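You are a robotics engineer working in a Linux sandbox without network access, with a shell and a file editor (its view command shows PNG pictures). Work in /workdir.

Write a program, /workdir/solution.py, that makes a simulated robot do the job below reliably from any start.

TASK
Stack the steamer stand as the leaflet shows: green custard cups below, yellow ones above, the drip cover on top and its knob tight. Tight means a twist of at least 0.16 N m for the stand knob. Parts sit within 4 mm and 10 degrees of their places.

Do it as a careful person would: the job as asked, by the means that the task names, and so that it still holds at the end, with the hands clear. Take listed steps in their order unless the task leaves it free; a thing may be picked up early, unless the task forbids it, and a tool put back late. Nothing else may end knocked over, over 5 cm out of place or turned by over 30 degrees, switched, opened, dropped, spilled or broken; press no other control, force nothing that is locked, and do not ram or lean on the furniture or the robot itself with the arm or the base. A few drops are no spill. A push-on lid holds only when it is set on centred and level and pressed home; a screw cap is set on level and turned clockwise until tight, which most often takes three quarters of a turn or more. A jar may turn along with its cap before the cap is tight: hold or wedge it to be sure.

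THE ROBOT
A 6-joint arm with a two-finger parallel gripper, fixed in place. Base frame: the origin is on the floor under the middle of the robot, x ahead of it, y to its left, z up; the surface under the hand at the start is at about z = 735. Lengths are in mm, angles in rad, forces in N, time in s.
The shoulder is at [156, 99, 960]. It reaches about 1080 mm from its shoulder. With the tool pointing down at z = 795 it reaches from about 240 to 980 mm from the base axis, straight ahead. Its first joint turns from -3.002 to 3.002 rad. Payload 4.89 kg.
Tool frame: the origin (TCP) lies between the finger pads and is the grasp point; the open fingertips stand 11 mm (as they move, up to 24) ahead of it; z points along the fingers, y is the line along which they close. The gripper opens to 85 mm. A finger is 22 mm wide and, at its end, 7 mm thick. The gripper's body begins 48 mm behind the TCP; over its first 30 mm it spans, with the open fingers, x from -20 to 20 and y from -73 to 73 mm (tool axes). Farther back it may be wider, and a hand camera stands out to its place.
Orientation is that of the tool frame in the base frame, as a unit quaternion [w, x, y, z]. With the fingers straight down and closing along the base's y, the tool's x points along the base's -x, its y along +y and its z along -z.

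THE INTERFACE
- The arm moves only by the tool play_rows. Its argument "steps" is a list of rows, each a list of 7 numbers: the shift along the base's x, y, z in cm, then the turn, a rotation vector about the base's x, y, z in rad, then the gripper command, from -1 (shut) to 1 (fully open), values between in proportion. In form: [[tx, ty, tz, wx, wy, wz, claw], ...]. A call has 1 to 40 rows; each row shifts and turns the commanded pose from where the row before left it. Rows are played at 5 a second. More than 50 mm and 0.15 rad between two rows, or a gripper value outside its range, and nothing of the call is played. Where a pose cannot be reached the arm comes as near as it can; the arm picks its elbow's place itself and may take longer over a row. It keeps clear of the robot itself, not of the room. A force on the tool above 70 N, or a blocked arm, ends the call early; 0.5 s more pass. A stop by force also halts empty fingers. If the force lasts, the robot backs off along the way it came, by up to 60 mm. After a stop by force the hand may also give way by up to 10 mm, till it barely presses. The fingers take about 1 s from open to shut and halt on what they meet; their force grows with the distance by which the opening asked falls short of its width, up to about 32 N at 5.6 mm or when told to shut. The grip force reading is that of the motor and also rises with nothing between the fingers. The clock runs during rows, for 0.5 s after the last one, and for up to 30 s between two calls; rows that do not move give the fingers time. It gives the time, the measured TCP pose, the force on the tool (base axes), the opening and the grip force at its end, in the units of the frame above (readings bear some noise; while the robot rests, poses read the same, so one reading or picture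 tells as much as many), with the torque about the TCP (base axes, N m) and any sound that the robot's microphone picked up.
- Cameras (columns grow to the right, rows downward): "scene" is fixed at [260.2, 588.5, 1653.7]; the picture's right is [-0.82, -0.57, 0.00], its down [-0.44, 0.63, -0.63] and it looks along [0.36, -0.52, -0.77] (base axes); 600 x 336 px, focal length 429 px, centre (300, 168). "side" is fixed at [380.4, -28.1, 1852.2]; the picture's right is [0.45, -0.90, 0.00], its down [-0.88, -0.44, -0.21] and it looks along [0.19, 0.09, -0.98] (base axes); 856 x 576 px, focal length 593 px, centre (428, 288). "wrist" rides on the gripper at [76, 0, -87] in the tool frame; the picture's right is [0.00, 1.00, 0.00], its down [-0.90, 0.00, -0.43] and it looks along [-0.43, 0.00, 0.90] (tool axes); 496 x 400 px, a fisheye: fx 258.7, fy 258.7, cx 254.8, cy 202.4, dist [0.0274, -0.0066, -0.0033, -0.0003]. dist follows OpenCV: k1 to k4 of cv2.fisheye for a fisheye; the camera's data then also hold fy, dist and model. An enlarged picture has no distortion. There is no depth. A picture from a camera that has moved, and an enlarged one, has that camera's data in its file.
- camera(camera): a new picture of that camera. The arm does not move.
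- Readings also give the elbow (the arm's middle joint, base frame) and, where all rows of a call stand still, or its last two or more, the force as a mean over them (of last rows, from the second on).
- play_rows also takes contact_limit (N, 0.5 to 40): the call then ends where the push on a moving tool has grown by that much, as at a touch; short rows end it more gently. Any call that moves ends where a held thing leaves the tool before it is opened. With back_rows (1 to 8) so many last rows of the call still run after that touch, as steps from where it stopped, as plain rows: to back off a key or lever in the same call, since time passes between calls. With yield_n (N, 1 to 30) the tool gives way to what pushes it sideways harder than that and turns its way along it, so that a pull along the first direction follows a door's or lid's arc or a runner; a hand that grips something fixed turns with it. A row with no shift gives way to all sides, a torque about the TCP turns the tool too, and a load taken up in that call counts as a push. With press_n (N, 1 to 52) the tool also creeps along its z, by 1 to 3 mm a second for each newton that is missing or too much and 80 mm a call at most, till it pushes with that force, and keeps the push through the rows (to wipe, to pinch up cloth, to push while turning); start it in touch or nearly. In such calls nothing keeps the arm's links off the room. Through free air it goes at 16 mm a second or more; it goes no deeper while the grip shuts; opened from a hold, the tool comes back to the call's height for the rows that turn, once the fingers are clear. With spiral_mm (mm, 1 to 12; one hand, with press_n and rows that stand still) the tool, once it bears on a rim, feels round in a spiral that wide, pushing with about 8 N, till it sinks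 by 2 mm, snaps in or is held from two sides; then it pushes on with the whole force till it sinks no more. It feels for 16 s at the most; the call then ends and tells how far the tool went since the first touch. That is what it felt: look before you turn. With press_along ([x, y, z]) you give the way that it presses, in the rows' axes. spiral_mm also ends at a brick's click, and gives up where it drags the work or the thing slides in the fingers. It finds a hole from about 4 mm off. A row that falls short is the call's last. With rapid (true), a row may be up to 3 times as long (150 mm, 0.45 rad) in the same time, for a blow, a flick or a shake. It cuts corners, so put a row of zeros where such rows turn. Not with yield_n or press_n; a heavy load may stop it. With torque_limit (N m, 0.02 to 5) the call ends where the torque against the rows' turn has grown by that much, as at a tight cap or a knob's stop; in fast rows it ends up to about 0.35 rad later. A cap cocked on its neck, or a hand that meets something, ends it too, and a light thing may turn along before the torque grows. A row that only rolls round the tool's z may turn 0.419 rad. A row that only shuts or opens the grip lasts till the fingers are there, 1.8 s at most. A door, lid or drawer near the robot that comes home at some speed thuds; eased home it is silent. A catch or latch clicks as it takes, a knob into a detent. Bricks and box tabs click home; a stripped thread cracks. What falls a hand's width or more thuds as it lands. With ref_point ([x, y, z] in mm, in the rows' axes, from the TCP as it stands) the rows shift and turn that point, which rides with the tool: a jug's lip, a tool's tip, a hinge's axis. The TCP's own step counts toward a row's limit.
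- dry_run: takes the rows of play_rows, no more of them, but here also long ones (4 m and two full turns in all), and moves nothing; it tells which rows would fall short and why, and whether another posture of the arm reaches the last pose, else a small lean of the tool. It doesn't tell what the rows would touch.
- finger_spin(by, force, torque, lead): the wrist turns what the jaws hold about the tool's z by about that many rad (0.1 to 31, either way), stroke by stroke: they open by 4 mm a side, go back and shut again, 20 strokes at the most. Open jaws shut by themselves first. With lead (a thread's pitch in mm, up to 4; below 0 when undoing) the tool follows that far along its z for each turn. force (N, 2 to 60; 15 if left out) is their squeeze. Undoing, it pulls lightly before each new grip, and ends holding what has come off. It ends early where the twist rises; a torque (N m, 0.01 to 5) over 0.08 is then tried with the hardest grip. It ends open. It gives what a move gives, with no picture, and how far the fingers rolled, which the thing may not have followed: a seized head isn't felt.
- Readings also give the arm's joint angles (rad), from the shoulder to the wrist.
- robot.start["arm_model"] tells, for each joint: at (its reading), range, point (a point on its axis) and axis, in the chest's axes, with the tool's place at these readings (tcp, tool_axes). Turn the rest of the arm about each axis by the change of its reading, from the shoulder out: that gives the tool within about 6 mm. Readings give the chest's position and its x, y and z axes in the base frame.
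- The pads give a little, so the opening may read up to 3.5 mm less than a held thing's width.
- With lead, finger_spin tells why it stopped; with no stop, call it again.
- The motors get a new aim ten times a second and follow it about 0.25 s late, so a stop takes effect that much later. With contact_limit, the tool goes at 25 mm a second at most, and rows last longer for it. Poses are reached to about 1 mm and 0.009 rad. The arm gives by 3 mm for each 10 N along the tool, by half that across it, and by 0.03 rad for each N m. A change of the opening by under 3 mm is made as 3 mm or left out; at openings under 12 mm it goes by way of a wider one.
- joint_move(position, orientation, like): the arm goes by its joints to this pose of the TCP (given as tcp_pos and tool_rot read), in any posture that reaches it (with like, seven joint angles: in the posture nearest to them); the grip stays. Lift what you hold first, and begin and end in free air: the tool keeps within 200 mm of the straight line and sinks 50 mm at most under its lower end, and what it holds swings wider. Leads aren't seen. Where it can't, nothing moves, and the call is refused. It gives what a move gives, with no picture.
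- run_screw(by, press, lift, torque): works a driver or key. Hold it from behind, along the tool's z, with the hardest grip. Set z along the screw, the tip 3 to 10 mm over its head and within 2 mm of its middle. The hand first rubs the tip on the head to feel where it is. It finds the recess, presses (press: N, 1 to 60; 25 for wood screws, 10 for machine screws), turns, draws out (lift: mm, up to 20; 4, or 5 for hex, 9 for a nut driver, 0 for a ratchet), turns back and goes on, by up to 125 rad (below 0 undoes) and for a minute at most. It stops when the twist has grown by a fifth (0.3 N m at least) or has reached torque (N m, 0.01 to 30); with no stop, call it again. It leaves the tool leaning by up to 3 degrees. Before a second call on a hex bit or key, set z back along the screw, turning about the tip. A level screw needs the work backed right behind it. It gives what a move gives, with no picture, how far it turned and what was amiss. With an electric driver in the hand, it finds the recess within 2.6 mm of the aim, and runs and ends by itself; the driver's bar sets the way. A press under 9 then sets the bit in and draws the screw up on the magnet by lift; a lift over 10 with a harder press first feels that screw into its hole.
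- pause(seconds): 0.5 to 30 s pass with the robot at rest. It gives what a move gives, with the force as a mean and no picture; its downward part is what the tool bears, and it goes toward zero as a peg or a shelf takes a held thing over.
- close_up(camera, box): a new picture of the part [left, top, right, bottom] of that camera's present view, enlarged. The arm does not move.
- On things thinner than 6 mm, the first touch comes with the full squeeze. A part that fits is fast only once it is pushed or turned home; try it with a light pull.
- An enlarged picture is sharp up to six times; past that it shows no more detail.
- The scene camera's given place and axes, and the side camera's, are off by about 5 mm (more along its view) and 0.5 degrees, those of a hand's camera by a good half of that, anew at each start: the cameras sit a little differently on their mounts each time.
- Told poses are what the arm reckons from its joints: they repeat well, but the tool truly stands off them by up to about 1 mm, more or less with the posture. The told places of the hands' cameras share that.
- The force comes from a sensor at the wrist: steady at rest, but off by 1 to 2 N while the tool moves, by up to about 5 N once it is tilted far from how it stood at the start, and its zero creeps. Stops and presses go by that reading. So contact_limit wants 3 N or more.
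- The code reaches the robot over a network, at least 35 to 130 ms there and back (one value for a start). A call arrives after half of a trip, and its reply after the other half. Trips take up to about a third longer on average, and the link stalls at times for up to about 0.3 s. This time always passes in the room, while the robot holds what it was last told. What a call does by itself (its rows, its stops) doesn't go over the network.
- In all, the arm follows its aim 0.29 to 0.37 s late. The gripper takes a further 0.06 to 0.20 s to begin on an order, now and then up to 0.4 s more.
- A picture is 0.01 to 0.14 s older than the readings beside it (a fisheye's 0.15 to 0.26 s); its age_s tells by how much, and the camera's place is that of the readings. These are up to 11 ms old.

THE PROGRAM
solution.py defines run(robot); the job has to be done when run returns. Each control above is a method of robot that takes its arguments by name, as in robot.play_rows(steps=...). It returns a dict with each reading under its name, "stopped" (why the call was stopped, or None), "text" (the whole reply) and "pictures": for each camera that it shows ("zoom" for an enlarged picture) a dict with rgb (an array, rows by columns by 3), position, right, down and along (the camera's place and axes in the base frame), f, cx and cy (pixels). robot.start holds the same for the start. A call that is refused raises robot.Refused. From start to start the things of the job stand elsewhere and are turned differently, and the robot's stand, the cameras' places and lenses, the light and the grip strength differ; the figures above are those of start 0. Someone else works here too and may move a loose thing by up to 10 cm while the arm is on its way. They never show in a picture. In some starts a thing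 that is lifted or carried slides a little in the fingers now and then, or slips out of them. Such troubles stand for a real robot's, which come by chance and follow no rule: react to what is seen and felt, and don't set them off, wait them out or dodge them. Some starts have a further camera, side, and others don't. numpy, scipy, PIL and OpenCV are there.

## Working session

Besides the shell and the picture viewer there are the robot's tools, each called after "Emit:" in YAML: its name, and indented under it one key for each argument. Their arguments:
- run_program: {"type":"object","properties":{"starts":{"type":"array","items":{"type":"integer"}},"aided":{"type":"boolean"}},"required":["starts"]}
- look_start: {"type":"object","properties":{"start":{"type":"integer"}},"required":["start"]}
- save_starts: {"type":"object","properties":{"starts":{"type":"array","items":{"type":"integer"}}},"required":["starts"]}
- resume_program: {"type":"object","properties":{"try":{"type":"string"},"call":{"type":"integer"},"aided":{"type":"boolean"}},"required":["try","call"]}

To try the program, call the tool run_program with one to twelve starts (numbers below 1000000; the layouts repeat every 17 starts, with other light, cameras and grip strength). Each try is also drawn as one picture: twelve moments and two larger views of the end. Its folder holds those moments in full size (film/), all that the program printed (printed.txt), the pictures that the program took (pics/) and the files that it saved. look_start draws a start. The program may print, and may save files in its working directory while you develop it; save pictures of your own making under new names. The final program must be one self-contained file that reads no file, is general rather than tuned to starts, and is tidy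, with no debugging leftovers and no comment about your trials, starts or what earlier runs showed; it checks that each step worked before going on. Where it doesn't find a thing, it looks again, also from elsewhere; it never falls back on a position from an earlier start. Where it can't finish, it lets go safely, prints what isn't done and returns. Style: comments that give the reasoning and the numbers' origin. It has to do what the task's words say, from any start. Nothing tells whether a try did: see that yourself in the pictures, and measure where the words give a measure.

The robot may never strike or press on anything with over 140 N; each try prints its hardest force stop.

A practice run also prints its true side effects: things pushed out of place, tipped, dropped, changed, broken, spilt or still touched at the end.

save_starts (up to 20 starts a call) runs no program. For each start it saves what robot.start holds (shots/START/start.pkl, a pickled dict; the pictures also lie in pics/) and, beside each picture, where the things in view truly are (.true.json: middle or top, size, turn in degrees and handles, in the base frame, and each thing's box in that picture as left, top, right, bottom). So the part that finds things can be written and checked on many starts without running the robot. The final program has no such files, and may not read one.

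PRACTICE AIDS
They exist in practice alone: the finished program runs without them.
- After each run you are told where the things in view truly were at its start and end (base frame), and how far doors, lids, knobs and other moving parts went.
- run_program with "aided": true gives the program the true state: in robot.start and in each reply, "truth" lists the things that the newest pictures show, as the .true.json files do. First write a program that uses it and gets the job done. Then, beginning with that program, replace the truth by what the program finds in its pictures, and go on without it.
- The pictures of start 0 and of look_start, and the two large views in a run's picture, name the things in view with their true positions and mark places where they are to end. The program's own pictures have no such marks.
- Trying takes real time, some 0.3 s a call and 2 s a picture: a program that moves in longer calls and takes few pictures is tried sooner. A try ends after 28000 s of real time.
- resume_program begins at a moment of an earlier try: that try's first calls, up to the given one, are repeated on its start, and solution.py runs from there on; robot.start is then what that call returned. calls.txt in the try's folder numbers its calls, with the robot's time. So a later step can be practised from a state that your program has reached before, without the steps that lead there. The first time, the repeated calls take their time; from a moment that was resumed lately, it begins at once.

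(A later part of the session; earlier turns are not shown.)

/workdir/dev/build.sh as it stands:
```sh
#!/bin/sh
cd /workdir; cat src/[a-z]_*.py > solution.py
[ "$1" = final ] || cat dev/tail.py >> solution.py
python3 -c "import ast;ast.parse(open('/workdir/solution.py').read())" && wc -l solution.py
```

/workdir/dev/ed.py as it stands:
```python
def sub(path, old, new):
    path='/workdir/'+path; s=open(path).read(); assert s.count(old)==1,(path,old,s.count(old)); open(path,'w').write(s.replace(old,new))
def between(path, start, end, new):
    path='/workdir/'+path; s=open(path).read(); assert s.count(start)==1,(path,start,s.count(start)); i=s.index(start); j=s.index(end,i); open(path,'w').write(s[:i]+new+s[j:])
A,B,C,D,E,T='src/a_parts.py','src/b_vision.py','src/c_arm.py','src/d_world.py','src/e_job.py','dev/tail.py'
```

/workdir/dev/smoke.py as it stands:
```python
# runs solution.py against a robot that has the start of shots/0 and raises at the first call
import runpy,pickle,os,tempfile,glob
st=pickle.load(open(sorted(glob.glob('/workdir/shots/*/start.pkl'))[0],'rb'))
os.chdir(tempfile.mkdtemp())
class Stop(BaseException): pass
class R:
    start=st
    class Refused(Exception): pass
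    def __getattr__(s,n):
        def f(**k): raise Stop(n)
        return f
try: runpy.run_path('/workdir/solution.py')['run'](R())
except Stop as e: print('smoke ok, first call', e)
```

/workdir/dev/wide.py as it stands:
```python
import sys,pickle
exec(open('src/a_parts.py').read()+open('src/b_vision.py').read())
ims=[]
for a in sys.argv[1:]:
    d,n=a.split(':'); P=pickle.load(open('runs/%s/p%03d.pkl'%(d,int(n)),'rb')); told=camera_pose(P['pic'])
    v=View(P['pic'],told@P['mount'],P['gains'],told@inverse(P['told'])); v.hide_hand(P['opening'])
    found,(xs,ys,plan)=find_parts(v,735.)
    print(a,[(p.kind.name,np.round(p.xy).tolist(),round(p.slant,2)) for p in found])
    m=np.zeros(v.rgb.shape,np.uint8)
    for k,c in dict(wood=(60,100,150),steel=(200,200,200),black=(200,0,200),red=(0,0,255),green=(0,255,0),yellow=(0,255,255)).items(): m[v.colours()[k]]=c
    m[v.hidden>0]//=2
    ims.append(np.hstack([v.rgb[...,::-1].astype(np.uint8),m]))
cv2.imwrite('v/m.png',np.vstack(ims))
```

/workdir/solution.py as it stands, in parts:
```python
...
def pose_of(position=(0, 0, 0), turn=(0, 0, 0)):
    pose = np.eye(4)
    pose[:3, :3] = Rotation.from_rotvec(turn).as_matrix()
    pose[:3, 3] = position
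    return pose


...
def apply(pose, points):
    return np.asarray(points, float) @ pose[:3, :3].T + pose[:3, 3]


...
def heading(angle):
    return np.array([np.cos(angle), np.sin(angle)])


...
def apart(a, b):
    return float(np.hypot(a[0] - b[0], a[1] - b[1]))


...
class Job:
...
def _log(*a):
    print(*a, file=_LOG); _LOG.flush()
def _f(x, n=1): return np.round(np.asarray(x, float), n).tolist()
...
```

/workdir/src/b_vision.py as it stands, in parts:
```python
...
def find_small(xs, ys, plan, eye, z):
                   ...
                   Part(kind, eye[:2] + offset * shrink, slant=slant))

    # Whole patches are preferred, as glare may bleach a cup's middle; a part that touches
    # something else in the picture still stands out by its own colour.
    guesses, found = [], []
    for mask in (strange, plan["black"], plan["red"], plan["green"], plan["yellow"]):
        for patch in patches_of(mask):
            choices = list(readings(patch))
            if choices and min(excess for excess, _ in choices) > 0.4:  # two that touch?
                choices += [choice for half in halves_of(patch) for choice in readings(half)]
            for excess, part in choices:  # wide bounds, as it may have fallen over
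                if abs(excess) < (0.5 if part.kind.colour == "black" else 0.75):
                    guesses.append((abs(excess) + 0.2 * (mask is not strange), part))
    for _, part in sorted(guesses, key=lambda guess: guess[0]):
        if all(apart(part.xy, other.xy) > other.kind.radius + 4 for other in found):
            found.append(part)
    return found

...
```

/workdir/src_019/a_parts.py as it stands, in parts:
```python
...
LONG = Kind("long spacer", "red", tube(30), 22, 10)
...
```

View /workdir/runs/021_start102/film.png

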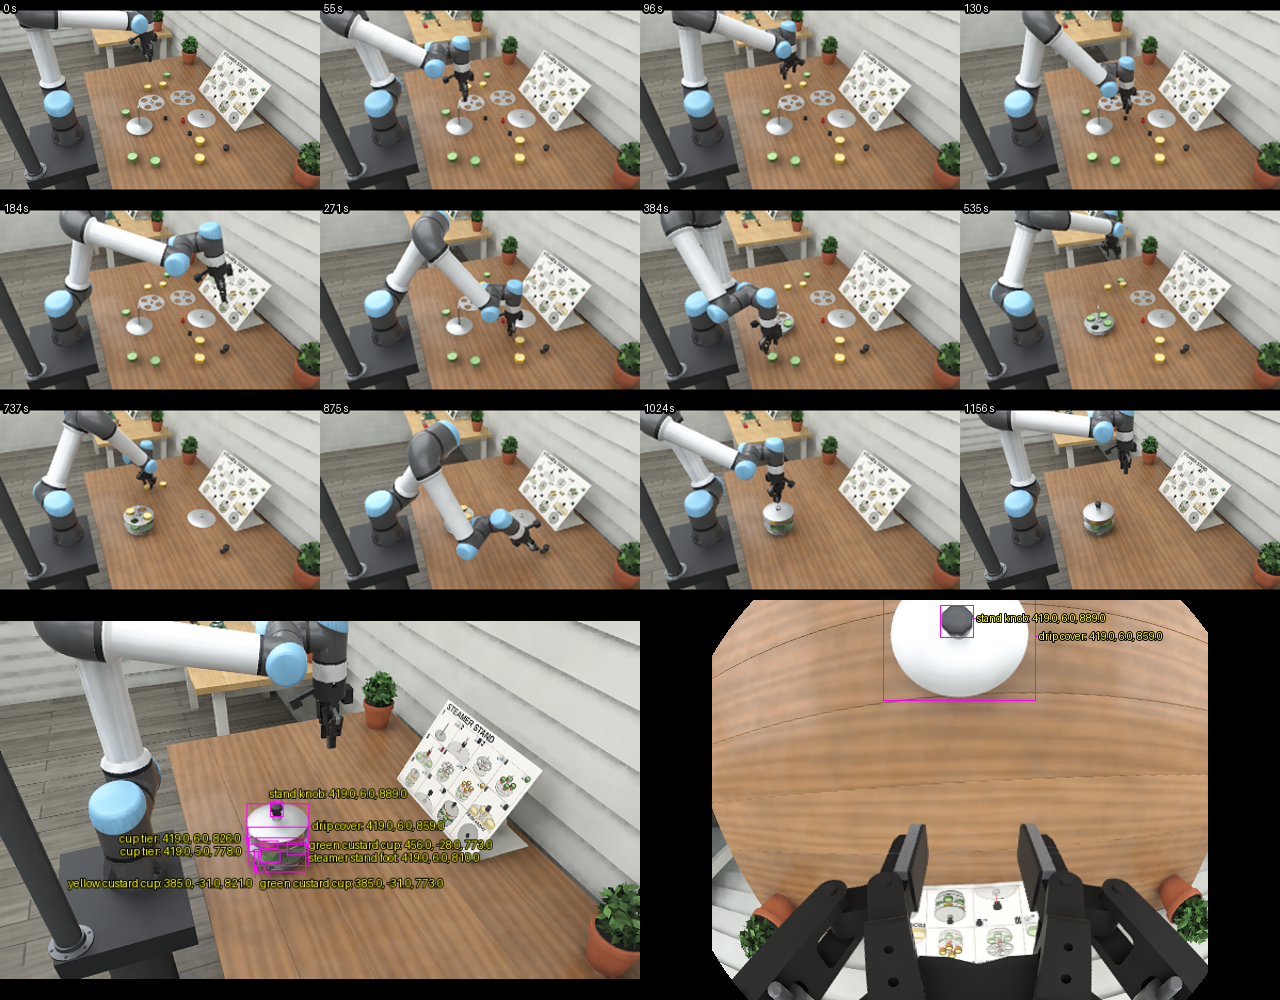

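```bash
cd /workdir && python3 dev/wide.py 018_start1:433 018_start1:679 017_start0:274 && python3 -c "
import cv2;m=cv2.imread('v/m.png');cv2.imwrite('v/m.png',cv2.hconcat([m[i*400:(i+1)*400,:496] for i in range(3)]))"
```

```text
018_start1:433 [('cup tier', [486.0, 208.0], np.float64(0.22)), ('cup tier', [687.0, 556.0], np.float64(1.16)), ('yellow cup', [721.0, 147.0], np.float64(0.62)), ('green cup', [634.0, 556.0], np.float64(1.15)), ('green cup', [681.0, 495.0], np.float64(1.06)), ('knob', [624.0, 471.0], np.float64(0.95)), ('knob', [660.0, 453.0], np.float64(0.95)), ('long spacer', [696.0, 570.0], np.float64(1.24))]
018_start1:679 [('yellow cup', [404.0, 620.0], np.float64(0.53)), ('knob', [610.0, 545.0], np.float64(1.12))]
017_start0:274 [('cup tier', [751.0, 163.0], np.float64(0.76)), ('cup tier', [415.0, 8.0], np.float64(0.16)), ('green cup', [450.0, 47.0], np.float64(0.17)), ('short spacer', [649.0, -144.0], np.float64(0.51)), ('yellow cup', [682.0, 328.0], np.float64(0.97)), ('green cup', [455.0, -29.0], np.float64(0.08)), ('knob', [770.0, -302.0], np.float64(1.0)), ('yellow cup', [671.0, -220.0], np.float64(0.69)), ('yellow cup', [616.0, -320.0], np.float64(0.82)), ('yellow cup', [575.0, 330.0], np.float64(0.87)), ('long spacer', [505.0, 37.0], np.float64(0.14)), ('green cup', [372.0, -31.0], np.float64(0.27)), ('long spacer', [498.0, 51.0], np.float64(0.16))]
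```

View /workdir/v/m.png

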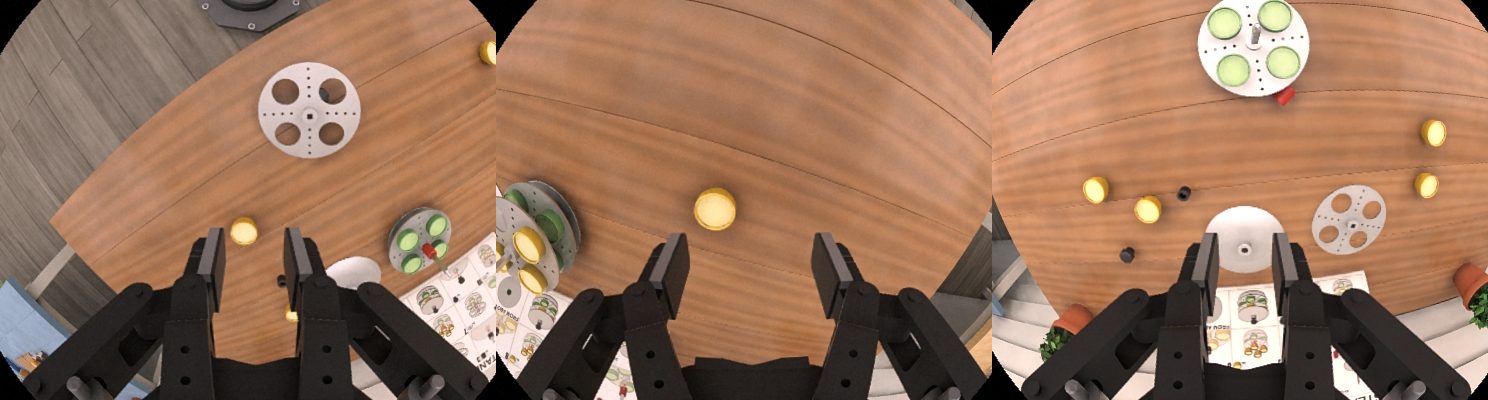

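```bash
cd /workdir && cat > /tmp/e.py <<'EOF'
exec(open('dev/ed.py').read())
sub(B,'''            if choices and min(excess for excess, _ in choices) > 0.4:  # two that touch?
''','''            # Half as large again, it may be two that touch; but there's only one long spacer.
            if choices and all(excess > 0.4 and part.kind is not LONG for excess, part in choices):
''')
EOF
python3 /tmp/e.py; python3 dev/wide.py 017_start0:274 | tr ')' '\n' | grep long; for d in runs/0{08,10,12,13,14,15,19,21}_*; do awk -v d=$d '/^== STEP/{st=$3} /^> (pick_up|thread|set_cup|start_knob|set_aside|glance_at_stand|locate_stand)/{w=$2" "$3" "$4} /held thing left/&&/play_rows/{match($0,/t=[0-9]+ \[[^]]*\]/); print d, "step", st, w, substr($0,RSTART,RLENGTH)}' $d/log.txt; done
```

```text
, ('long spacer', [503.0, 44.0], np.float64(0.15
runs/008_start4 step 4 pick_up green cup t=248 [469.4, 221.5, 827.8]
runs/008_start5 step 12 pick_up short spacer t=502 [484.0, 411.9, 818.1]
runs/010_start10 step 0 thread 14.0  t=124 [757.1, 337.4, 829.6]
runs/010_start13 step 12 thread 100.0  t=545 [513.1, -561.7, 896.8]
runs/010_start14 step 11 set_cup 71.0  t=474 [457.8, 596.2, 845.6]
runs/010_start4 step 10 pick_up yellow cup t=451 [769.8, 368.2, 828.0]
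runs/013_start1 step 5 pick_up green cup t=348 [359.6, 847.4, 829.6]
runs/013_start5 step 6 pick_up long spacer t=380 [422.6, 475.6, 823.3]
runs/013_start5 step 8 pick_up yellow cup t=585 [691.9, 286.9, 825.7]
runs/013_start5 step 12 pick_up short spacer t=861 [435.2, 380.6, 817.5]
runs/015_start13 step 2 set_cup 23.0  t=260 [454.7, -521.1, 896.8]
runs/015_start14 step 0 locate_stand   t=251 [488.5, 363.6, 865.7]
runs/015_start9 step 3 pick_up green cup t=253 [728.4, 278.7, 826.9]
runs/019_start100 step 4 pick_up green cup t=276 [519.7, 374.3, 827.8]
runs/019_start100 step 8 pick_up yellow cup t=444 [486.7, -80.4, 827.3]
runs/019_start100 step 12 set_aside 0.3  t=641 [816.7, -230.5, 820.9]
runs/019_start102 step 0 thread 14.0  t=143 [418.7, 5.7, 933.8]
runs/019_start102 step 5 pick_up green cup t=383 [677.9, 417.2, 828.0]
runs/019_start105 step 10 pick_up yellow cup t=483 [300.4, 737.9, 826.5]
runs/019_start105 step 11 pick_up yellow cup t=590 [82.9, 439.1, 826.5]
runs/019_start108 step 7 glance_at_stand   t=393 [721.4, 49.0, 897.4]
runs/021_start102 step 5 pick_up green cup t=485 [676.6, 417.2, 828.0]
runs/021_start102 step 12 thread 100.0  t=919 [643.3, -197.9, 818.8]awk: fatal: cannot open file `runs/014_start0/log.txt' for reading: No such file or directory
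```

```bash
cd /workdir && for s in 100 105; do echo "-- $s"; sed -n '1,/== STEP 0/p' runs/019_start$s/log.txt | grep -E '^>|take_in|fit_deck|!!' | sed -E 's/.*take_in.*[ ](\*?f\([-0-9,]*\)).*/   \1/; s/.*take_in.*/   -/' | cut -c1-100 | tr '\n' ' '; echo; done; for d in runs/0{08,10,12,13,15,19,21}_*; do awk -v d=$d '/^== STEP/{st=$3} /^!!/&&!/left the tool/&&!/stand isn/{printf "%s step %s %s\n", d, st, substr($0,14,60)}' $d/log.txt | head -3; done | grep -v 019_start102 | head -50
```

```text
-- 100
> map_table > survey    *f(635,-5)    *f(635,-2)    *f(637,-2)    f(637,-2)    f(637,-2)    f(637,-2)    f(637,-2) > find foot > view_of [637.2, -2.0]    *f(580,16) > touch_table > calibrate > find cup tier > view_of [745.8, 191.3]    - > find_stand > view_of [580.3, 15.5] > locate_stand     fit fit_deck foot q=1.00 n=113 [581.8, 15.0, 734.4] yaw 0.0 tilt 0.1 d_tool [-0.4, 0.6, 0.4] [0. 
-- 105
> map_table > survey    *f(548,398)    *f(546,399)    *f(546,399)    f(546,399)    *f(549,404)    *f(551,403)    f(551,403) > find foot > view_of [551.0, 403.3]    *f(613,437) > touch_table > calibrate > find cup tier > view_of [269.7, 370.4]    - > find_stand > view_of [612.9, 436.6] > locate_stand     fit fit_deck foot q=1.00 n=114 [615.6, 438.3, 735.3] yaw 0.0 tilt 0.1 d_tool [-0.2, 0.1, -0.1] [ 
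runs/008_start3 step 2  pick_up the fingers missed the green cup
runs/008_start3 step 5  measure the green cup isn't as it was seen
runs/008_start3 step 5  measure the green cup isn't as it was seen
runs/008_start4 step 1  pick_up the fingers missed the cup tier
runs/008_start4 step 7  travel no free way
runs/008_start4 step 7  travel no free way
runs/008_start5 step 3  measure the green cup isn't as it was seen
runs/010_start10 step 0  pick_up the short spacer isn't between the fingers
runs/010_start10 step 0  measure the short spacer isn't as it was seen
runs/010_start10 step 12  measure the short spacer isn't as it was seen
runs/010_start11 step 8  measure the yellow cup isn't as it was seen
runs/010_start13 step 12  measure the short spacer isn't as it was seen
runs/010_start13 step 12  measure the short spacer isn't as it was seen
runs/010_start13 step 12  measure the short spacer isn't as it was seen
runs/010_start14 step 11  measure the yellow cup isn't as it was seen
runs/010_start14 step 11  measure the yellow cup isn't as it was seen
runs/010_start14 step 11  measure the yellow cup isn't as it was seen
runs/010_start4 step 11  find no yellow cup is in sight
runs/010_start4 step 11  find no yellow cup is in sight
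runs/010_start4 step 11  find no yellow cup is in sight
runs/010_start8 step 0  measure the short spacer isn't as it was seen
runs/013_start0 step 0 ort spacer lean -0.6
runs/013_start0 step 0  fetch drop
runs/013_start0 step 2 een cup lean 0.4
runs/013_start1 step 1 p tier lean 0.0
runs/013_start1 step 1  fetch drop
runs/013_start1 step 5 een cup lean 0.3
runs/013_start2 step 3  measure the green cup isn't as it was seen
runs/013_start2 step 5  fetch a move fell short (out of reach)
runs/013_start2 step 5  travel there is no free way
runs/013_start3 step 0 ort spacer lean -0.2
runs/013_start3 step 0  fetch drop
runs/013_start3 step 4 een cup lean -0.3
runs/013_start4 step 1  check_hold the cup tier sits badly in the fingers
runs/013_start4 step 1 p tier lean 0.0
runs/013_start4 step 1  fetch drop
runs/013_start5 step 2 een cup lean -0.7
runs/013_start5 step 2  fetch drop
runs/013_start5 step 6 ng spacer lean -0.7
runs/013_start6 step 0 ort spacer lean -0.0
runs/013_start6 step 0  fetch drop
runs/013_start6 step 2 een cup lean -0.8
runs/013_start7 step 2 een cup lean -0.5
runs/013_start7 step 2  fetch drop
runs/013_start7 step 5  pick_up that is a yellow cup, not a green cup
runs/015_start10 step 0 ort spacer lean -0.1 way
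runs/015_start10 step 0  fetch drop
runs/015_start10 step 1 p tier lean 0.0 way
runs/015_start11 step 0 ort spacer lean -0.6 way
runs/015_start11 step 0  fetch drop
```

```bash
cd /workdir && cat > dev/shift_tail.py <<'EOF'

# emulate a stand that was moved: shift the belief instead
_fetch0 = Job.fetch; _DONE = set()
def _fetch1(s, kind):
    _fetch0(s, kind)
    seed = int(abs(s.arm.home[0, 3] * 10 + s.arm.home[1, 3] * 7 + s.eye.gains[0] * 1e4)); n = len(s.world.stack)
    if n % 3 == seed % 3 and n not in _DONE:
        _DONE.add(n); rng = np.random.default_rng(seed + n)
        for _ in range(50):
            d = rng.uniform(60, 100) * heading(rng.uniform(0, 6.28)); xy = s.post + d
            if all(apart(xy, p.xy) > 85 + p.kind.radius for p in s.world.loose) and 400 < apart(xy, s.arm.centre) < 800 and s.world.wood[int((xy[1] + 1300) / 6), int((xy[0] + 1300) / 6)]: break
        else: return
        T = pose_of((*d, 0)); _log('!! EMULATED shift', _f(d), 'true post', _f(s.post))
        s.world.stand = T @ s.world.stand; s.deck = (s.deck[0], T @ s.deck[1]); s.hubs = [apply(T, h) for h in s.hubs]
Job.fetch = _fetch1
def print(*a): _log('PRINT', *a)
EOF
sh dev/build.sh; cat dev/shift_tail.py >> solution.py; python3 dev/smoke.py
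```

```text
1727 solution.pyTraceback (most recent call last):
  File "/workdir/solution.py", line 1724, in run
    try: _run(_Proxy(robot))
         ~~~~^^^^^^^^^^^^^^^
  File "/workdir/solution.py", line 1640, in run
    job.insist(action)
    ~~~~~~~~~~^^^^^^^^
  File "/workdir/solution.py", line 1616, in insist
    return action(*arguments)
  File "/workdir/solution.py", line 1698, in w
    if cls and not show: _log('>', name, *[getattr(x, 'name', None) or getattr(getattr(x, 'kind', None), 'name', None) or (_f(x) if np.size(x) < 4 else '') for x in a[1:] if not callable(x)])
                         ~~~~^^^^^^^^^^^^^^^^^^^^^^^^^^^^^^^^^^^^^^^^^^^^^^^^^^^^^^^^^^^^^^^^^^^^^^^^^^^^^^^^^^^^^^^^^^^^^^^^^^^^^^^^^^^^^^^^^^^^^^^^^^^^^^^^^^^^^^^^^^^^^^^^^^^^^^^^^^^^^^^^^^
  File "/workdir/solution.py", line 1655, in _log
    print(*a, file=_LOG); _LOG.flush()
    ~~~~~^^^^^^^^^^^^^^^
TypeError: print() got an unexpected keyword argument 'file'

During handling of the above exception, another exception occurred:

Traceback (most recent call last):
  File "/workdir/dev/smoke.py", line 12, in <module>
    try: runpy.run_path('/workdir/solution.py')['run'](R())
         ~~~~~~~~~~~~~~~~~~~~~~~~~~~~~~~~~~~~~~~~~~~~~^^^^^
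  File "/workdir/solution.py", line 1726, in run
    _log(_tb.format_exc()); print(_tb.format_exc()[-200:])
    ~~~~^^^^^^^^^^^^^^^^^^
  File "/workdir/solution.py", line 1655, in _log
    print(*a, file=_LOG); _LOG.flush()
    ~~~~~^^^^^^^^^^^^^^^
TypeError: print() got an unexpected keyword argument 'file'
```

Emit:
run_program:
  starts: [111,1,4,6,13,14]

```text
start 111: the program crashed; ended at 0 s after 0 calls; force stops 0; side effects: none; picture: runs/022_start111/film.png
truly, at the start (base frame, mm): steamer stand foot middle [556.0, 570.0, 810.0], turned -48.0 degrees; short spacer middle [615.0, 359.0, 745.0], turned -10.0 degrees; cup tier middle [313.0, 618.0, 744.0], turned -45.0 degrees; green custard cup middle [338.0, 793.0, 750.0], turned -96.0 degrees; green custard cup middle [269.0, 406.0, 750.0], turned -179.0 degrees; green custard cup middle [578.0, 293.0, 750.0], turned -5.0 degrees; green custard cup middle [728.0, 279.0, 750.0], turned 119.0 degrees; long spacer middle [721.0, 174.0, 750.0], turned 30.0 degrees; cup tier middle [463.0, 725.0, 744.0], turned -45.0 degrees; yellow custard cup middle [237.0, 774.0, 750.0], turned -43.0 degrees; yellow custard cup middle [389.0, 885.0, 750.0], turned -179.0 degrees; yellow custard cup middle [413.0, 480.0, 750.0], turned 54.0 degrees; yellow custard cup middle [645.0, 207.0, 750.0], turned 173.0 degrees; short spacer middle [387.0, 396.0, 745.0], turned 158.0 degrees; drip cover middle [718.0, 475.0, 750.0], turned -48.0 degrees; stand knob middle [466.0, 335.0, 749.0], turned -173.0 degrees
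truly, at the end (base frame, mm): steamer stand foot middle [556.0, 570.0, 810.0], turned -48.0 degrees; short spacer middle [615.0, 359.0, 745.0], turned -10.0 degrees; cup tier middle [313.0, 618.0, 744.0], turned -45.0 degrees; green custard cup middle [338.0, 793.0, 750.0], turned -96.0 degrees; green custard cup middle [269.0, 406.0, 750.0], turned -179.0 degrees; green custard cup middle [578.0, 293.0, 750.0], turned -5.0 degrees; green custard cup middle [728.0, 279.0, 750.0], turned 119.0 degrees; long spacer middle [721.0, 174.0, 750.0], turned 30.0 degrees; cup tier middle [463.0, 725.0, 744.0], turned -45.0 degrees; yellow custard cup middle [237.0, 774.0, 750.0], turned -43.0 degrees; yellow custard cup middle [389.0, 885.0, 750.0], turned -179.0 degrees; yellow custard cup middle [413.0, 480.0, 750.0], turned 54.0 degrees; yellow custard cup middle [645.0, 207.0, 750.0], turned 173.0 degrees; short spacer middle [387.0, 396.0, 745.0], turned 158.0 degrees; drip cover middle [718.0, 475.0, 750.0], turned -48.0 degrees; stand knob middle [466.0, 335.0, 749.0], turned -173.0 degrees
Traceback (most recent call last):
  File "solution.py", line 1724, in run
    try: _run(_Proxy(robot))
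         ~~~~^^^^^^^^^^^^^^^
  File "solution.py", line 1640, in run
    job.insist(action)
    ~~~~~~~~~~^^^^^^^^
  File "solution.py", line 1616, in insist
    return action(*arguments)
  File "solution.py", line 1698, in w
    if cls and not show: _log('>', name, *[getattr(x, 'name', None) or getattr(getattr(x, 'kind', None), 'name', None) or (_f(x) if np.size(x) < 4 else '') for x in a[1:] if not callable(x)])
                         ~~~~^^^^^^^^^^^^^^^^^^^^^^^^^^^^^^^^^^^^^^^^^^^^^^^^^^^^^^^^^^^^^^^^^^^^^^^^^^^^^^^^^^^^^^^^^^^^^^^^^^^^^^^^^^^^^^^^^^^^^^^^^^^^^^^^^^^^^^^^^^^^^^^^^^^^^^^^^^^^^^^^^^
  File "solution.py", line 1655, in _log
    print(*a, file=_LOG); _LOG.flush()
    ~~~~~^^^^^^^^^^^^^^^
TypeError: print() got an unexpected keyword argument 'file'

During handling of the above exception, another exception occurred:

Traceback (most recent call last):
  File "solution.py", line 1726, in run
    _log(_tb.format_exc()); print(_tb.format_exc()[-200:])
    ~~~~^^^^^^^^^^^^^^^^^^
  File "solution.py", line 1655, in _log
    print(*a, file=_LOG); _LOG.flush()
    ~~~~~^^^^^^^^^^^^^^^
TypeError: print() got an unexpected keyword argument 'file'

start 1: the program crashed; ended at 0 s after 0 calls; force stops 0; side effects: none; picture: runs/022_start1/film.png
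truly, at the start (base frame, mm): steamer stand foot middle [673.0, 519.0, 810.0], turned 38.0 degrees; short spacer middle [630.0, 395.0, 745.0], turned -115.0 degrees; cup tier middle [341.0, 391.0, 744.0], turned -176.0 degrees; green custard cup middle [227.0, 652.0, 750.0], turned 24.0 degrees; green custard cup middle [361.0, 853.0, 750.0], turned 45.0 degrees; green custard cup middle [946.0, 215.0, 750.0], turned -119.0 degrees; green custard cup middle [688.0, 275.0, 750.0], turned -137.0 degrees; long spacer middle [688.0, 681.0, 750.0], turned -88.0 degrees; cup tier middle [481.0, 651.0, 744.0], turned -31.0 degrees; yellow custard cup middle [238.0, 548.0, 750.0], turned 142.0 degrees; yellow custard cup middle [450.0, 880.0, 750.0], turned -61.0 degrees; yellow custard cup middle [916.0, 305.0, 750.0], turned -163.0 degrees; yellow custard cup middle [718.0, 146.0, 750.0], turned 68.0 degrees; short spacer middle [833.0, 250.0, 745.0], turned 141.0 degrees; drip cover middle [826.0, 412.0, 750.0], turned -44.0 degrees; stand knob middle [461.0, 215.0, 749.0], turned 14.0 degrees
truly, at the end (base frame, mm): steamer stand foot middle [673.0, 519.0, 810.0], turned 38.0 degrees; short spacer middle [630.0, 395.0, 745.0], turned -115.0 degrees; cup tier middle [341.0, 391.0, 744.0], turned -176.0 degrees; green custard cup middle [227.0, 652.0, 750.0], turned 24.0 degrees; green custard cup middle [361.0, 853.0, 750.0], turned 45.0 degrees; green custard cup middle [946.0, 215.0, 750.0], turned -119.0 degrees; green custard cup middle [688.0, 275.0, 750.0], turned -137.0 degrees; long spacer middle [688.0, 681.0, 750.0], turned -88.0 degrees; cup tier middle [481.0, 651.0, 744.0], turned -31.0 degrees; yellow custard cup middle [238.0, 548.0, 750.0],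 turned 142.0 degrees; yellow custard cup middle [450.0, 880.0, 750.0], turned -61.0 degrees; yellow custard cup middle [916.0, 305.0, 750.0], turned -163.0 degrees; yellow custard cup middle [718.0, 146.0, 750.0], turned 68.0 degrees; short spacer middle [833.0, 250.0, 745.0], turned 141.0 degrees; drip cover middle [826.0, 412.0, 750.0], turned -44.0 degrees; stand knob middle [461.0, 215.0, 749.0], turned 14.0 degrees
Traceback (most recent call last):
  File "solution.py", line 1724, in run
    try: _run(_Proxy(robot))
         ~~~~^^^^^^^^^^^^^^^
  File "solution.py", line 1640, in run
    job.insist(action)
    ~~~~~~~~~~^^^^^^^^
  File "solution.py", line 1616, in insist
    return action(*arguments)
  File "solution.py", line 1698, in w
    if cls and not show: _log('>', name, *[getattr(x, 'name', None) or getattr(getattr(x, 'kind', None), 'name', None) or (_f(x) if np.size(x) < 4 else '') for x in a[1:] if not callable(x)])
                         ~~~~^^^^^^^^^^^^^^^^^^^^^^^^^^^^^^^^^^^^^^^^^^^^^^^^^^^^^^^^^^^^^^^^^^^^^^^^^^^^^^^^^^^^^^^^^^^^^^^^^^^^^^^^^^^^^^^^^^^^^^^^^^^^^^^^^^^^^^^^^^^^^^^^^^^^^^^^^^^^^^^^^^
  File "solution.py", line 1655, in _log
    print(*a, file=_LOG); _LOG.flush()
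    ~~~~~^^^^^^^^^^^^^^^
TypeError: print() got an unexpected keyword argument 'file'

During handling of the above exception, another exception occurred:

Traceback (most recent call last):
  File "solution.py", line 1726, in run
    _log(_tb.format_exc()); print(_tb.format_exc()[-200:])
    ~~~~^^^^^^^^^^^^^^^^^^
  File "solution.py", line 1655, in _log
    print(*a, file=_LOG); _LOG.flush()
    ~~~~~^^^^^^^^^^^^^^^
TypeError: print() got an unexpected keyword argument 'file'

start 4: the program crashed; ended at 0 s after 0 calls; force stops 0; side effects: none; picture: runs/022_start4/film.png
truly, at the start (base frame, mm): steamer stand foot middle [571.0, 655.0, 810.0], turned -50.0 degrees; short spacer middle [369.0, 519.0, 745.0], turned 18.0 degrees; cup tier middle [270.0, 606.0, 744.0], turned -46.0 degrees; green custard cup middle [300.0, 835.0, 750.0], turned -42.0 degrees; green custard cup middle [322.0, 462.0, 750.0], turned 67.0 degrees; green custard cup middle [669.0, 201.0, 750.0], turned 142.0 degrees; green custard cup middle [470.0, 222.0, 750.0], turned -129.0 degrees; long spacer middle [490.0, 286.0, 750.0], turned 140.0 degrees; cup tier middle [400.0, 750.0, 744.0], turned -44.0 degrees; yellow custard cup middle [223.0, 796.0, 750.0], turned -108.0 degrees; yellow custard cup middle [348.0, 962.0, 750.0], turned 34.0 degrees; yellow custard cup middle [464.0, 482.0, 750.0], turned -16.0 degrees; yellow custard cup middle [877.0, 465.0, 750.0], turned 106.0 degrees; short spacer middle [509.0, 348.0, 745.0], turned 112.0 degrees; drip cover middle [696.0, 518.0, 750.0], turned 126.0 degrees; stand knob middle [448.0, 401.0, 749.0], turned 19.0 degrees
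truly, at the end (base frame, mm): steamer stand foot middle [571.0, 655.0, 810.0], turned -50.0 degrees; short spacer middle [369.0, 519.0, 745.0], turned 18.0 degrees; cup tier middle [270.0, 606.0, 744.0], turned -46.0 degrees; green custard cup middle [300.0, 835.0, 750.0], turned -42.0 degrees; green custard cup middle [322.0, 462.0, 750.0], turned 67.0 degrees; green custard cup middle [669.0, 201.0, 750.0], turned 142.0 degrees; green custard cup middle [470.0, 222.0, 750.0], turned -129.0 degrees; long spacer middle [490.0, 286.0, 750.0], turned 140.0 degrees; cup tier middle [400.0, 750.0, 744.0], turned -44.0 degrees; yellow custard cup middle [223.0, 796.0, 750.0], turned -108.0 degrees; yellow custard cup middle [348.0, 962.0, 750.0], turned 34.0 degrees; yellow custard cup middle [464.0, 482.0, 750.0], turned -16.0 degrees; yellow custard cup middle [877.0, 465.0, 750.0], turned 106.0 degrees; short spacer middle [509.0, 348.0, 745.0], turned 112.0 degrees; drip cover middle [696.0, 518.0, 750.0], turned 126.0 degrees; stand knob middle [448.0, 401.0, 749.0], turned 19.0 degrees
Traceback (most recent call last):
  File "solution.py", line 1724, in run
    try: _run(_Proxy(robot))
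         ~~~~^^^^^^^^^^^^^^^
  File "solution.py", line 1640, in run
    job.insist(action)
    ~~~~~~~~~~^^^^^^^^
  File "solution.py", line 1616, in insist
    return action(*arguments)
  File "solution.py", line 1698, in w
    if cls and not show: _log('>', name, *[getattr(x, 'name', None) or getattr(getattr(x, 'kind', None), 'name', None) or (_f(x) if np.size(x) < 4 else '') for x in a[1:] if not callable(x)])
                         ~~~~^^^^^^^^^^^^^^^^^^^^^^^^^^^^^^^^^^^^^^^^^^^^^^^^^^^^^^^^^^^^^^^^^^^^^^^^^^^^^^^^^^^^^^^^^^^^^^^^^^^^^^^^^^^^^^^^^^^^^^^^^^^^^^^^^^^^^^^^^^^^^^^^^^^^^^^^^^^^^^^^^^
  File "solution.py", line 1655, in _log
    print(*a, file=_LOG); _LOG.flush()
    ~~~~~^^^^^^^^^^^^^^^
TypeError: print() got an unexpected keyword argument 'file'

During handling of the above exception, another exception occurred:

Traceback (most recent call last):
  File "solution.py", line 1726, in run
    _log(_tb.format_exc()); print(_tb.format_exc()[-200:])
    ~~~~^^^^^^^^^^^^^^^^^^
  File "solution.py", line 1655, in _log
    print(*a, file=_LOG); _LOG.flush()
    ~~~~~^^^^^^^^^^^^^^^
TypeError: print() got an unexpected keyword argument 'file'

start 6: the program crashed; ended at 0 s after 0 calls; force stops 0; side effects: none; picture: runs/022_start6/film.png
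truly, at the start (base frame, mm): steamer stand foot middle [630.0, -100.0, 810.0], turned -90.0 degrees; short spacer middle [391.0, -226.0, 745.0], turned 65.0 degrees; cup tier middle [534.0, 80.0, 744.0], turned -93.0 degrees; green custard cup middle [479.0, 237.0, 750.0], turned 21.0 degrees; green custard cup middle [770.0, -101.0, 750.0], turned 147.0 degrees; green custard cup middle [719.0, -519.0, 750.0], turned -113.0 degrees; green custard cup middle [736.0, -434.0, 750.0], turned -122.0 degrees; long spacer middle [645.0, -425.0, 750.0], turned 29.0 degrees; cup tier middle [736.0, 104.0, 744.0], turned -74.0 degrees; yellow custard cup middle [410.0, -95.0, 750.0], turned 17.0 degrees; yellow custard cup middle [515.0, -130.0, 750.0], turned 75.0 degrees; yellow custard cup middle [644.0, -507.0, 750.0], turned -172.0 degrees; yellow custard cup middle [477.0, -249.0, 750.0], turned -46.0 degrees; short spacer middle [547.0, -481.0, 745.0], turned -20.0 degrees; drip cover middle [677.0, -276.0, 750.0], turned -91.0 degrees; stand knob middle [398.0, -332.0, 749.0], turned 14.0 degrees
truly, at the end (base frame, mm): steamer stand foot middle [630.0, -100.0, 810.0], turned -90.0 degrees; short spacer middle [391.0, -226.0, 745.0], turned 65.0 degrees; cup tier middle [534.0, 80.0, 744.0], turned -93.0 degrees; green custard cup middle [479.0, 237.0, 750.0], turned 21.0 degrees; green custard cup middle [770.0, -101.0, 750.0], turned 147.0 degrees; green custard cup middle [719.0, -519.0, 750.0], turned -113.0 degrees; green custard cup middle [736.0, -434.0, 750.0], turned -122.0 degrees; long spacer middle [645.0, -425.0, 750.0], turned 29.0 degrees; cup tier middle [736.0, 104.0, 744.0], turned -74.0 degrees; yellow custard cup middle [410.0, -95.0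, 750.0], turned 17.0 degrees; yellow custard cup middle [515.0, -130.0, 750.0], turned 75.0 degrees; yellow custard cup middle [644.0, -507.0, 750.0], turned -172.0 degrees; yellow custard cup middle [477.0, -249.0, 750.0], turned -46.0 degrees; short spacer middle [547.0, -481.0, 745.0], turned -20.0 degrees; drip cover middle [677.0, -276.0, 750.0], turned -91.0 degrees; stand knob middle [398.0, -332.0, 749.0], turned 14.0 degrees
Traceback (most recent call last):
  File "solution.py", line 1724, in run
    try: _run(_Proxy(robot))
         ~~~~^^^^^^^^^^^^^^^
  File "solution.py", line 1640, in run
    job.insist(action)
    ~~~~~~~~~~^^^^^^^^
  File "solution.py", line 1616, in insist
    return action(*arguments)
  File "solution.py", line 1698, in w
    if cls and not show: _log('>', name, *[getattr(x, 'name', None) or getattr(getattr(x, 'kind', None), 'name', None) or (_f(x) if np.size(x) < 4 else '') for x in a[1:] if not callable(x)])
                         ~~~~^^^^^^^^^^^^^^^^^^^^^^^^^^^^^^^^^^^^^^^^^^^^^^^^^^^^^^^^^^^^^^^^^^^^^^^^^^^^^^^^^^^^^^^^^^^^^^^^^^^^^^^^^^^^^^^^^^^^^^^^^^^^^^^^^^^^^^^^^^^^^^^^^^^^^^^^^^^^^^^^^^
  File "solution.py", line 1655, in _log
    print(*a, file=_LOG); _LOG.flush()
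    ~~~~~^^^^^^^^^^^^^^^
TypeError: print() got an unexpected keyword argument 'file'

During handling of the above exception, another exception occurred:

Traceback (most recent call last):
  File "solution.py", line 1726, in run
    _log(_tb.format_exc()); print(_tb.format_exc()[-200:])
    ~~~~^^^^^^^^^^^^^^^^^^
  File "solution.py", line 1655, in _log
    print(*a, file=_LOG); _LOG.flush()
    ~~~~~^^^^^^^^^^^^^^^
TypeError: print() got an unexpected keyword argument 'file'

start 13: the program crashed; ended at 0 s after 0 calls; force stops 0; side effects: none; picture: runs/022_start13/film.png
truly, at the start (base frame, mm): steamer stand foot middle [440.0, -405.0, 810.0], turned 106.0 degrees; short spacer middle [659.0, -724.0, 745.0], turned 141.0 degrees; cup tier middle [500.0, -207.0, 744.0], turned -93.0 degrees; green custard cup middle [743.0, -127.0, 750.0], turned -155.0 degrees; green custard cup middle [819.0, 34.0, 750.0], turned -9.0 degrees; green custard cup middle [556.0, -771.0, 750.0], turned 133.0 degrees; green custard cup middle [500.0, -575.0, 750.0], turned 108.0 degrees; long spacer middle [620.0, -373.0, 750.0], turned 130.0 degrees; cup tier middle [765.0, -299.0, 744.0], turned 96.0 degrees; yellow custard cup middle [652.0, 45.0, 750.0], turned 171.0 degrees; yellow custard cup middle [516.0, -51.0, 750.0], turned 7.0 degrees; yellow custard cup middle [799.0, -562.0, 750.0], turned 6.0 degrees; yellow custard cup middle [751.0, -471.0, 750.0], turned 76.0 degrees; short spacer middle [349.0, -720.0, 745.0], turned 106.0 degrees; drip cover middle [666.0, -602.0, 750.0], turned 86.0 degrees; stand knob middle [532.0, -683.0, 749.0], turned -93.0 degrees
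truly, at the end (base frame, mm): steamer stand foot middle [440.0, -405.0, 810.0], turned 106.0 degrees; short spacer middle [659.0, -724.0, 745.0], turned 141.0 degrees; cup tier middle [500.0, -207.0, 744.0], turned -93.0 degrees; green custard cup middle [743.0, -127.0, 750.0], turned -155.0 degrees; green custard cup middle [819.0, 34.0, 750.0], turned -9.0 degrees; green custard cup middle [556.0, -771.0, 750.0], turned 133.0 degrees; green custard cup middle [500.0, -575.0, 750.0], turned 108.0 degrees; long spacer middle [620.0, -373.0, 750.0], turned 130.0 degrees; cup tier middle [765.0, -299.0, 744.0], turned 96.0 degrees; yellow custard cup middle [652.0, 45.0, 750.0], turned 171.0 degrees; yellow custard cup middle [516.0, -51.0, 750.0], turned 7.0 degrees; yellow custard cup middle [799.0, -562.0, 750.0], turned 6.0 degrees; yellow custard cup middle [751.0, -471.0, 750.0], turned 76.0 degrees; short spacer middle [349.0, -720.0, 745.0], turned 106.0 degrees; drip cover middle [666.0, -602.0, 750.0], turned 86.0 degrees; stand knob middle [532.0, -683.0, 749.0], turned -93.0 degrees
Traceback (most recent call last):
  File "solution.py", line 1724, in run
    try: _run(_Proxy(robot))
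         ~~~~^^^^^^^^^^^^^^^
  File "solution.py", line 1640, in run
    job.insist(action)
    ~~~~~~~~~~^^^^^^^^
  File "solution.py", line 1616, in insist
    return action(*arguments)
  File "solution.py", line 1698, in w
    if cls and not show: _log('>', name, *[getattr(x, 'name', None) or getattr(getattr(x, 'kind', None), 'name', None) or (_f(x) if np.size(x) < 4 else '') for x in a[1:] if not callable(x)])
                         ~~~~^^^^^^^^^^^^^^^^^^^^^^^^^^^^^^^^^^^^^^^^^^^^^^^^^^^^^^^^^^^^^^^^^^^^^^^^^^^^^^^^^^^^^^^^^^^^^^^^^^^^^^^^^^^^^^^^^^^^^^^^^^^^^^^^^^^^^^^^^^^^^^^^^^^^^^^^^^^^^^^^^^
  File "solution.py", line 1655, in _log
    print(*a, file=_LOG); _LOG.flush()
    ~~~~~^^^^^^^^^^^^^^^
TypeError: print() got an unexpected keyword argument 'file'

During handling of the above exception, another exception occurred:

Traceback (most recent call last):
  File "solution.py", line 1726, in run
    _log(_tb.format_exc()); print(_tb.format_exc()[-200:])
    ~~~~^^^^^^^^^^^^^^^^^^
  File "solution.py", line 1655, in _log
    print(*a, file=_LOG); _LOG.flush()
    ~~~~~^^^^^^^^^^^^^^^
TypeError: print() got an unexpected keyword argument 'file'

start 14: the program crashed; ended at 0 s after 0 calls; force stops 0; side effects: none; picture: runs/022_start14/film.png
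truly, at the start (base frame, mm): steamer stand foot middle [489.0, 364.0, 810.0], turned -133.0 degrees; short spacer middle [524.0, 77.0, 745.0], turned 136.0 degrees; cup tier middle [368.0, 490.0, 744.0], turned -46.0 degrees; green custard cup middle [250.0, 641.0, 750.0], turned -48.0 degrees; green custard cup middle [373.0, 248.0, 750.0], turned -91.0 degrees; green custard cup middle [880.0, 188.0, 750.0], turned -133.0 degrees; green custard cup middle [416.0, 167.0, 750.0], turned 95.0 degrees; long spacer middle [610.0, 511.0, 750.0], turned -149.0 degrees; cup tier middle [470.0, 651.0, 744.0], turned -50.0 degrees; yellow custard cup middle [183.0, 576.0, 750.0], turned 25.0 degrees; yellow custard cup middle [433.0, 853.0, 750.0], turned 127.0 degrees; yellow custard cup middle [541.0, 198.0, 750.0], turned 173.0 degrees; yellow custard cup middle [653.0, 234.0, 750.0], turned 101.0 degrees; short spacer middle [575.0, 464.0, 745.0], turned 135.0 degrees; drip cover middle [715.0, 395.0, 750.0], turned -52.0 degrees; stand knob middle [776.0, 154.0, 749.0], turned -40.0 degrees
truly, at the end (base frame, mm): steamer stand foot middle [489.0, 364.0, 810.0], turned -133.0 degrees; short spacer middle [524.0, 77.0, 745.0], turned 136.0 degrees; cup tier middle [368.0, 490.0, 744.0], turned -46.0 degrees; green custard cup middle [250.0, 641.0, 750.0], turned -48.0 degrees; green custard cup middle [373.0, 248.0, 750.0], turned -91.0 degrees; green custard cup middle [880.0, 188.0, 750.0], turned -133.0 degrees; green custard cup middle [416.0, 167.0, 750.0], turned 95.0 degrees; long spacer middle [610.0, 511.0, 750.0], turned -149.0 degrees; cup tier middle [470.0, 651.0, 744.0], turned -50.0 degrees; yellow custard cup middle [183.0, 576.0, 750.0],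 turned 25.0 degrees; yellow custard cup middle [433.0, 853.0, 750.0], turned 127.0 degrees; yellow custard cup middle [541.0, 198.0, 750.0], turned 173.0 degrees; yellow custard cup middle [653.0, 234.0, 750.0], turned 101.0 degrees; short spacer middle [575.0, 464.0, 745.0], turned 135.0 degrees; drip cover middle [715.0, 395.0, 750.0], turned -52.0 degrees; stand knob middle [776.0, 154.0, 749.0], turned -40.0 degrees
Traceback (most recent call last):
  File "solution.py", line 1724, in run
    try: _run(_Proxy(robot))
         ~~~~^^^^^^^^^^^^^^^
  File "solution.py", line 1640, in run
    job.insist(action)
    ~~~~~~~~~~^^^^^^^^
  File "solution.py", line 1616, in insist
    return action(*arguments)
  File "solution.py", line 1698, in w
    if cls and not show: _log('>', name, *[getattr(x, 'name', None) or getattr(getattr(x, 'kind', None), 'name', None) or (_f(x) if np.size(x) < 4 else '') for x in a[1:] if not callable(x)])
                         ~~~~^^^^^^^^^^^^^^^^^^^^^^^^^^^^^^^^^^^^^^^^^^^^^^^^^^^^^^^^^^^^^^^^^^^^^^^^^^^^^^^^^^^^^^^^^^^^^^^^^^^^^^^^^^^^^^^^^^^^^^^^^^^^^^^^^^^^^^^^^^^^^^^^^^^^^^^^^^^^^^^^^^
  File "solution.py", line 1655, in _log
    print(*a, file=_LOG); _LOG.flush()
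    ~~~~~^^^^^^^^^^^^^^^
TypeError: print() got an unexpected keyword argument 'file'

During handling of the above exception, another exception occurred:

Traceback (most recent call last):
  File "solution.py", line 1726, in run
    _log(_tb.format_exc()); print(_tb.format_exc()[-200:])
    ~~~~^^^^^^^^^^^^^^^^^^
  File "solution.py", line 1655, in _log
    print(*a, file=_LOG); _LOG.flush()
    ~~~~~^^^^^^^^^^^^^^^
TypeError: print() got an unexpected keyword argument 'file'
```

```bash
cd /workdir && sed -i '/^def print/d' dev/shift_tail.py && cat >> dev/shift_tail.py <<'EOF'
import builtins as _b
def print(*a, **k):
    if k or not str(a[0]).startswith('Beginning'): _b.print(*a, **k)
EOF
sh dev/build.sh; cat dev/shift_tail.py >> solution.py; python3 dev/smoke.py 2>&1 | tail -3
```

```text
1727 solution.py
smoke ok, first call play_rows
```

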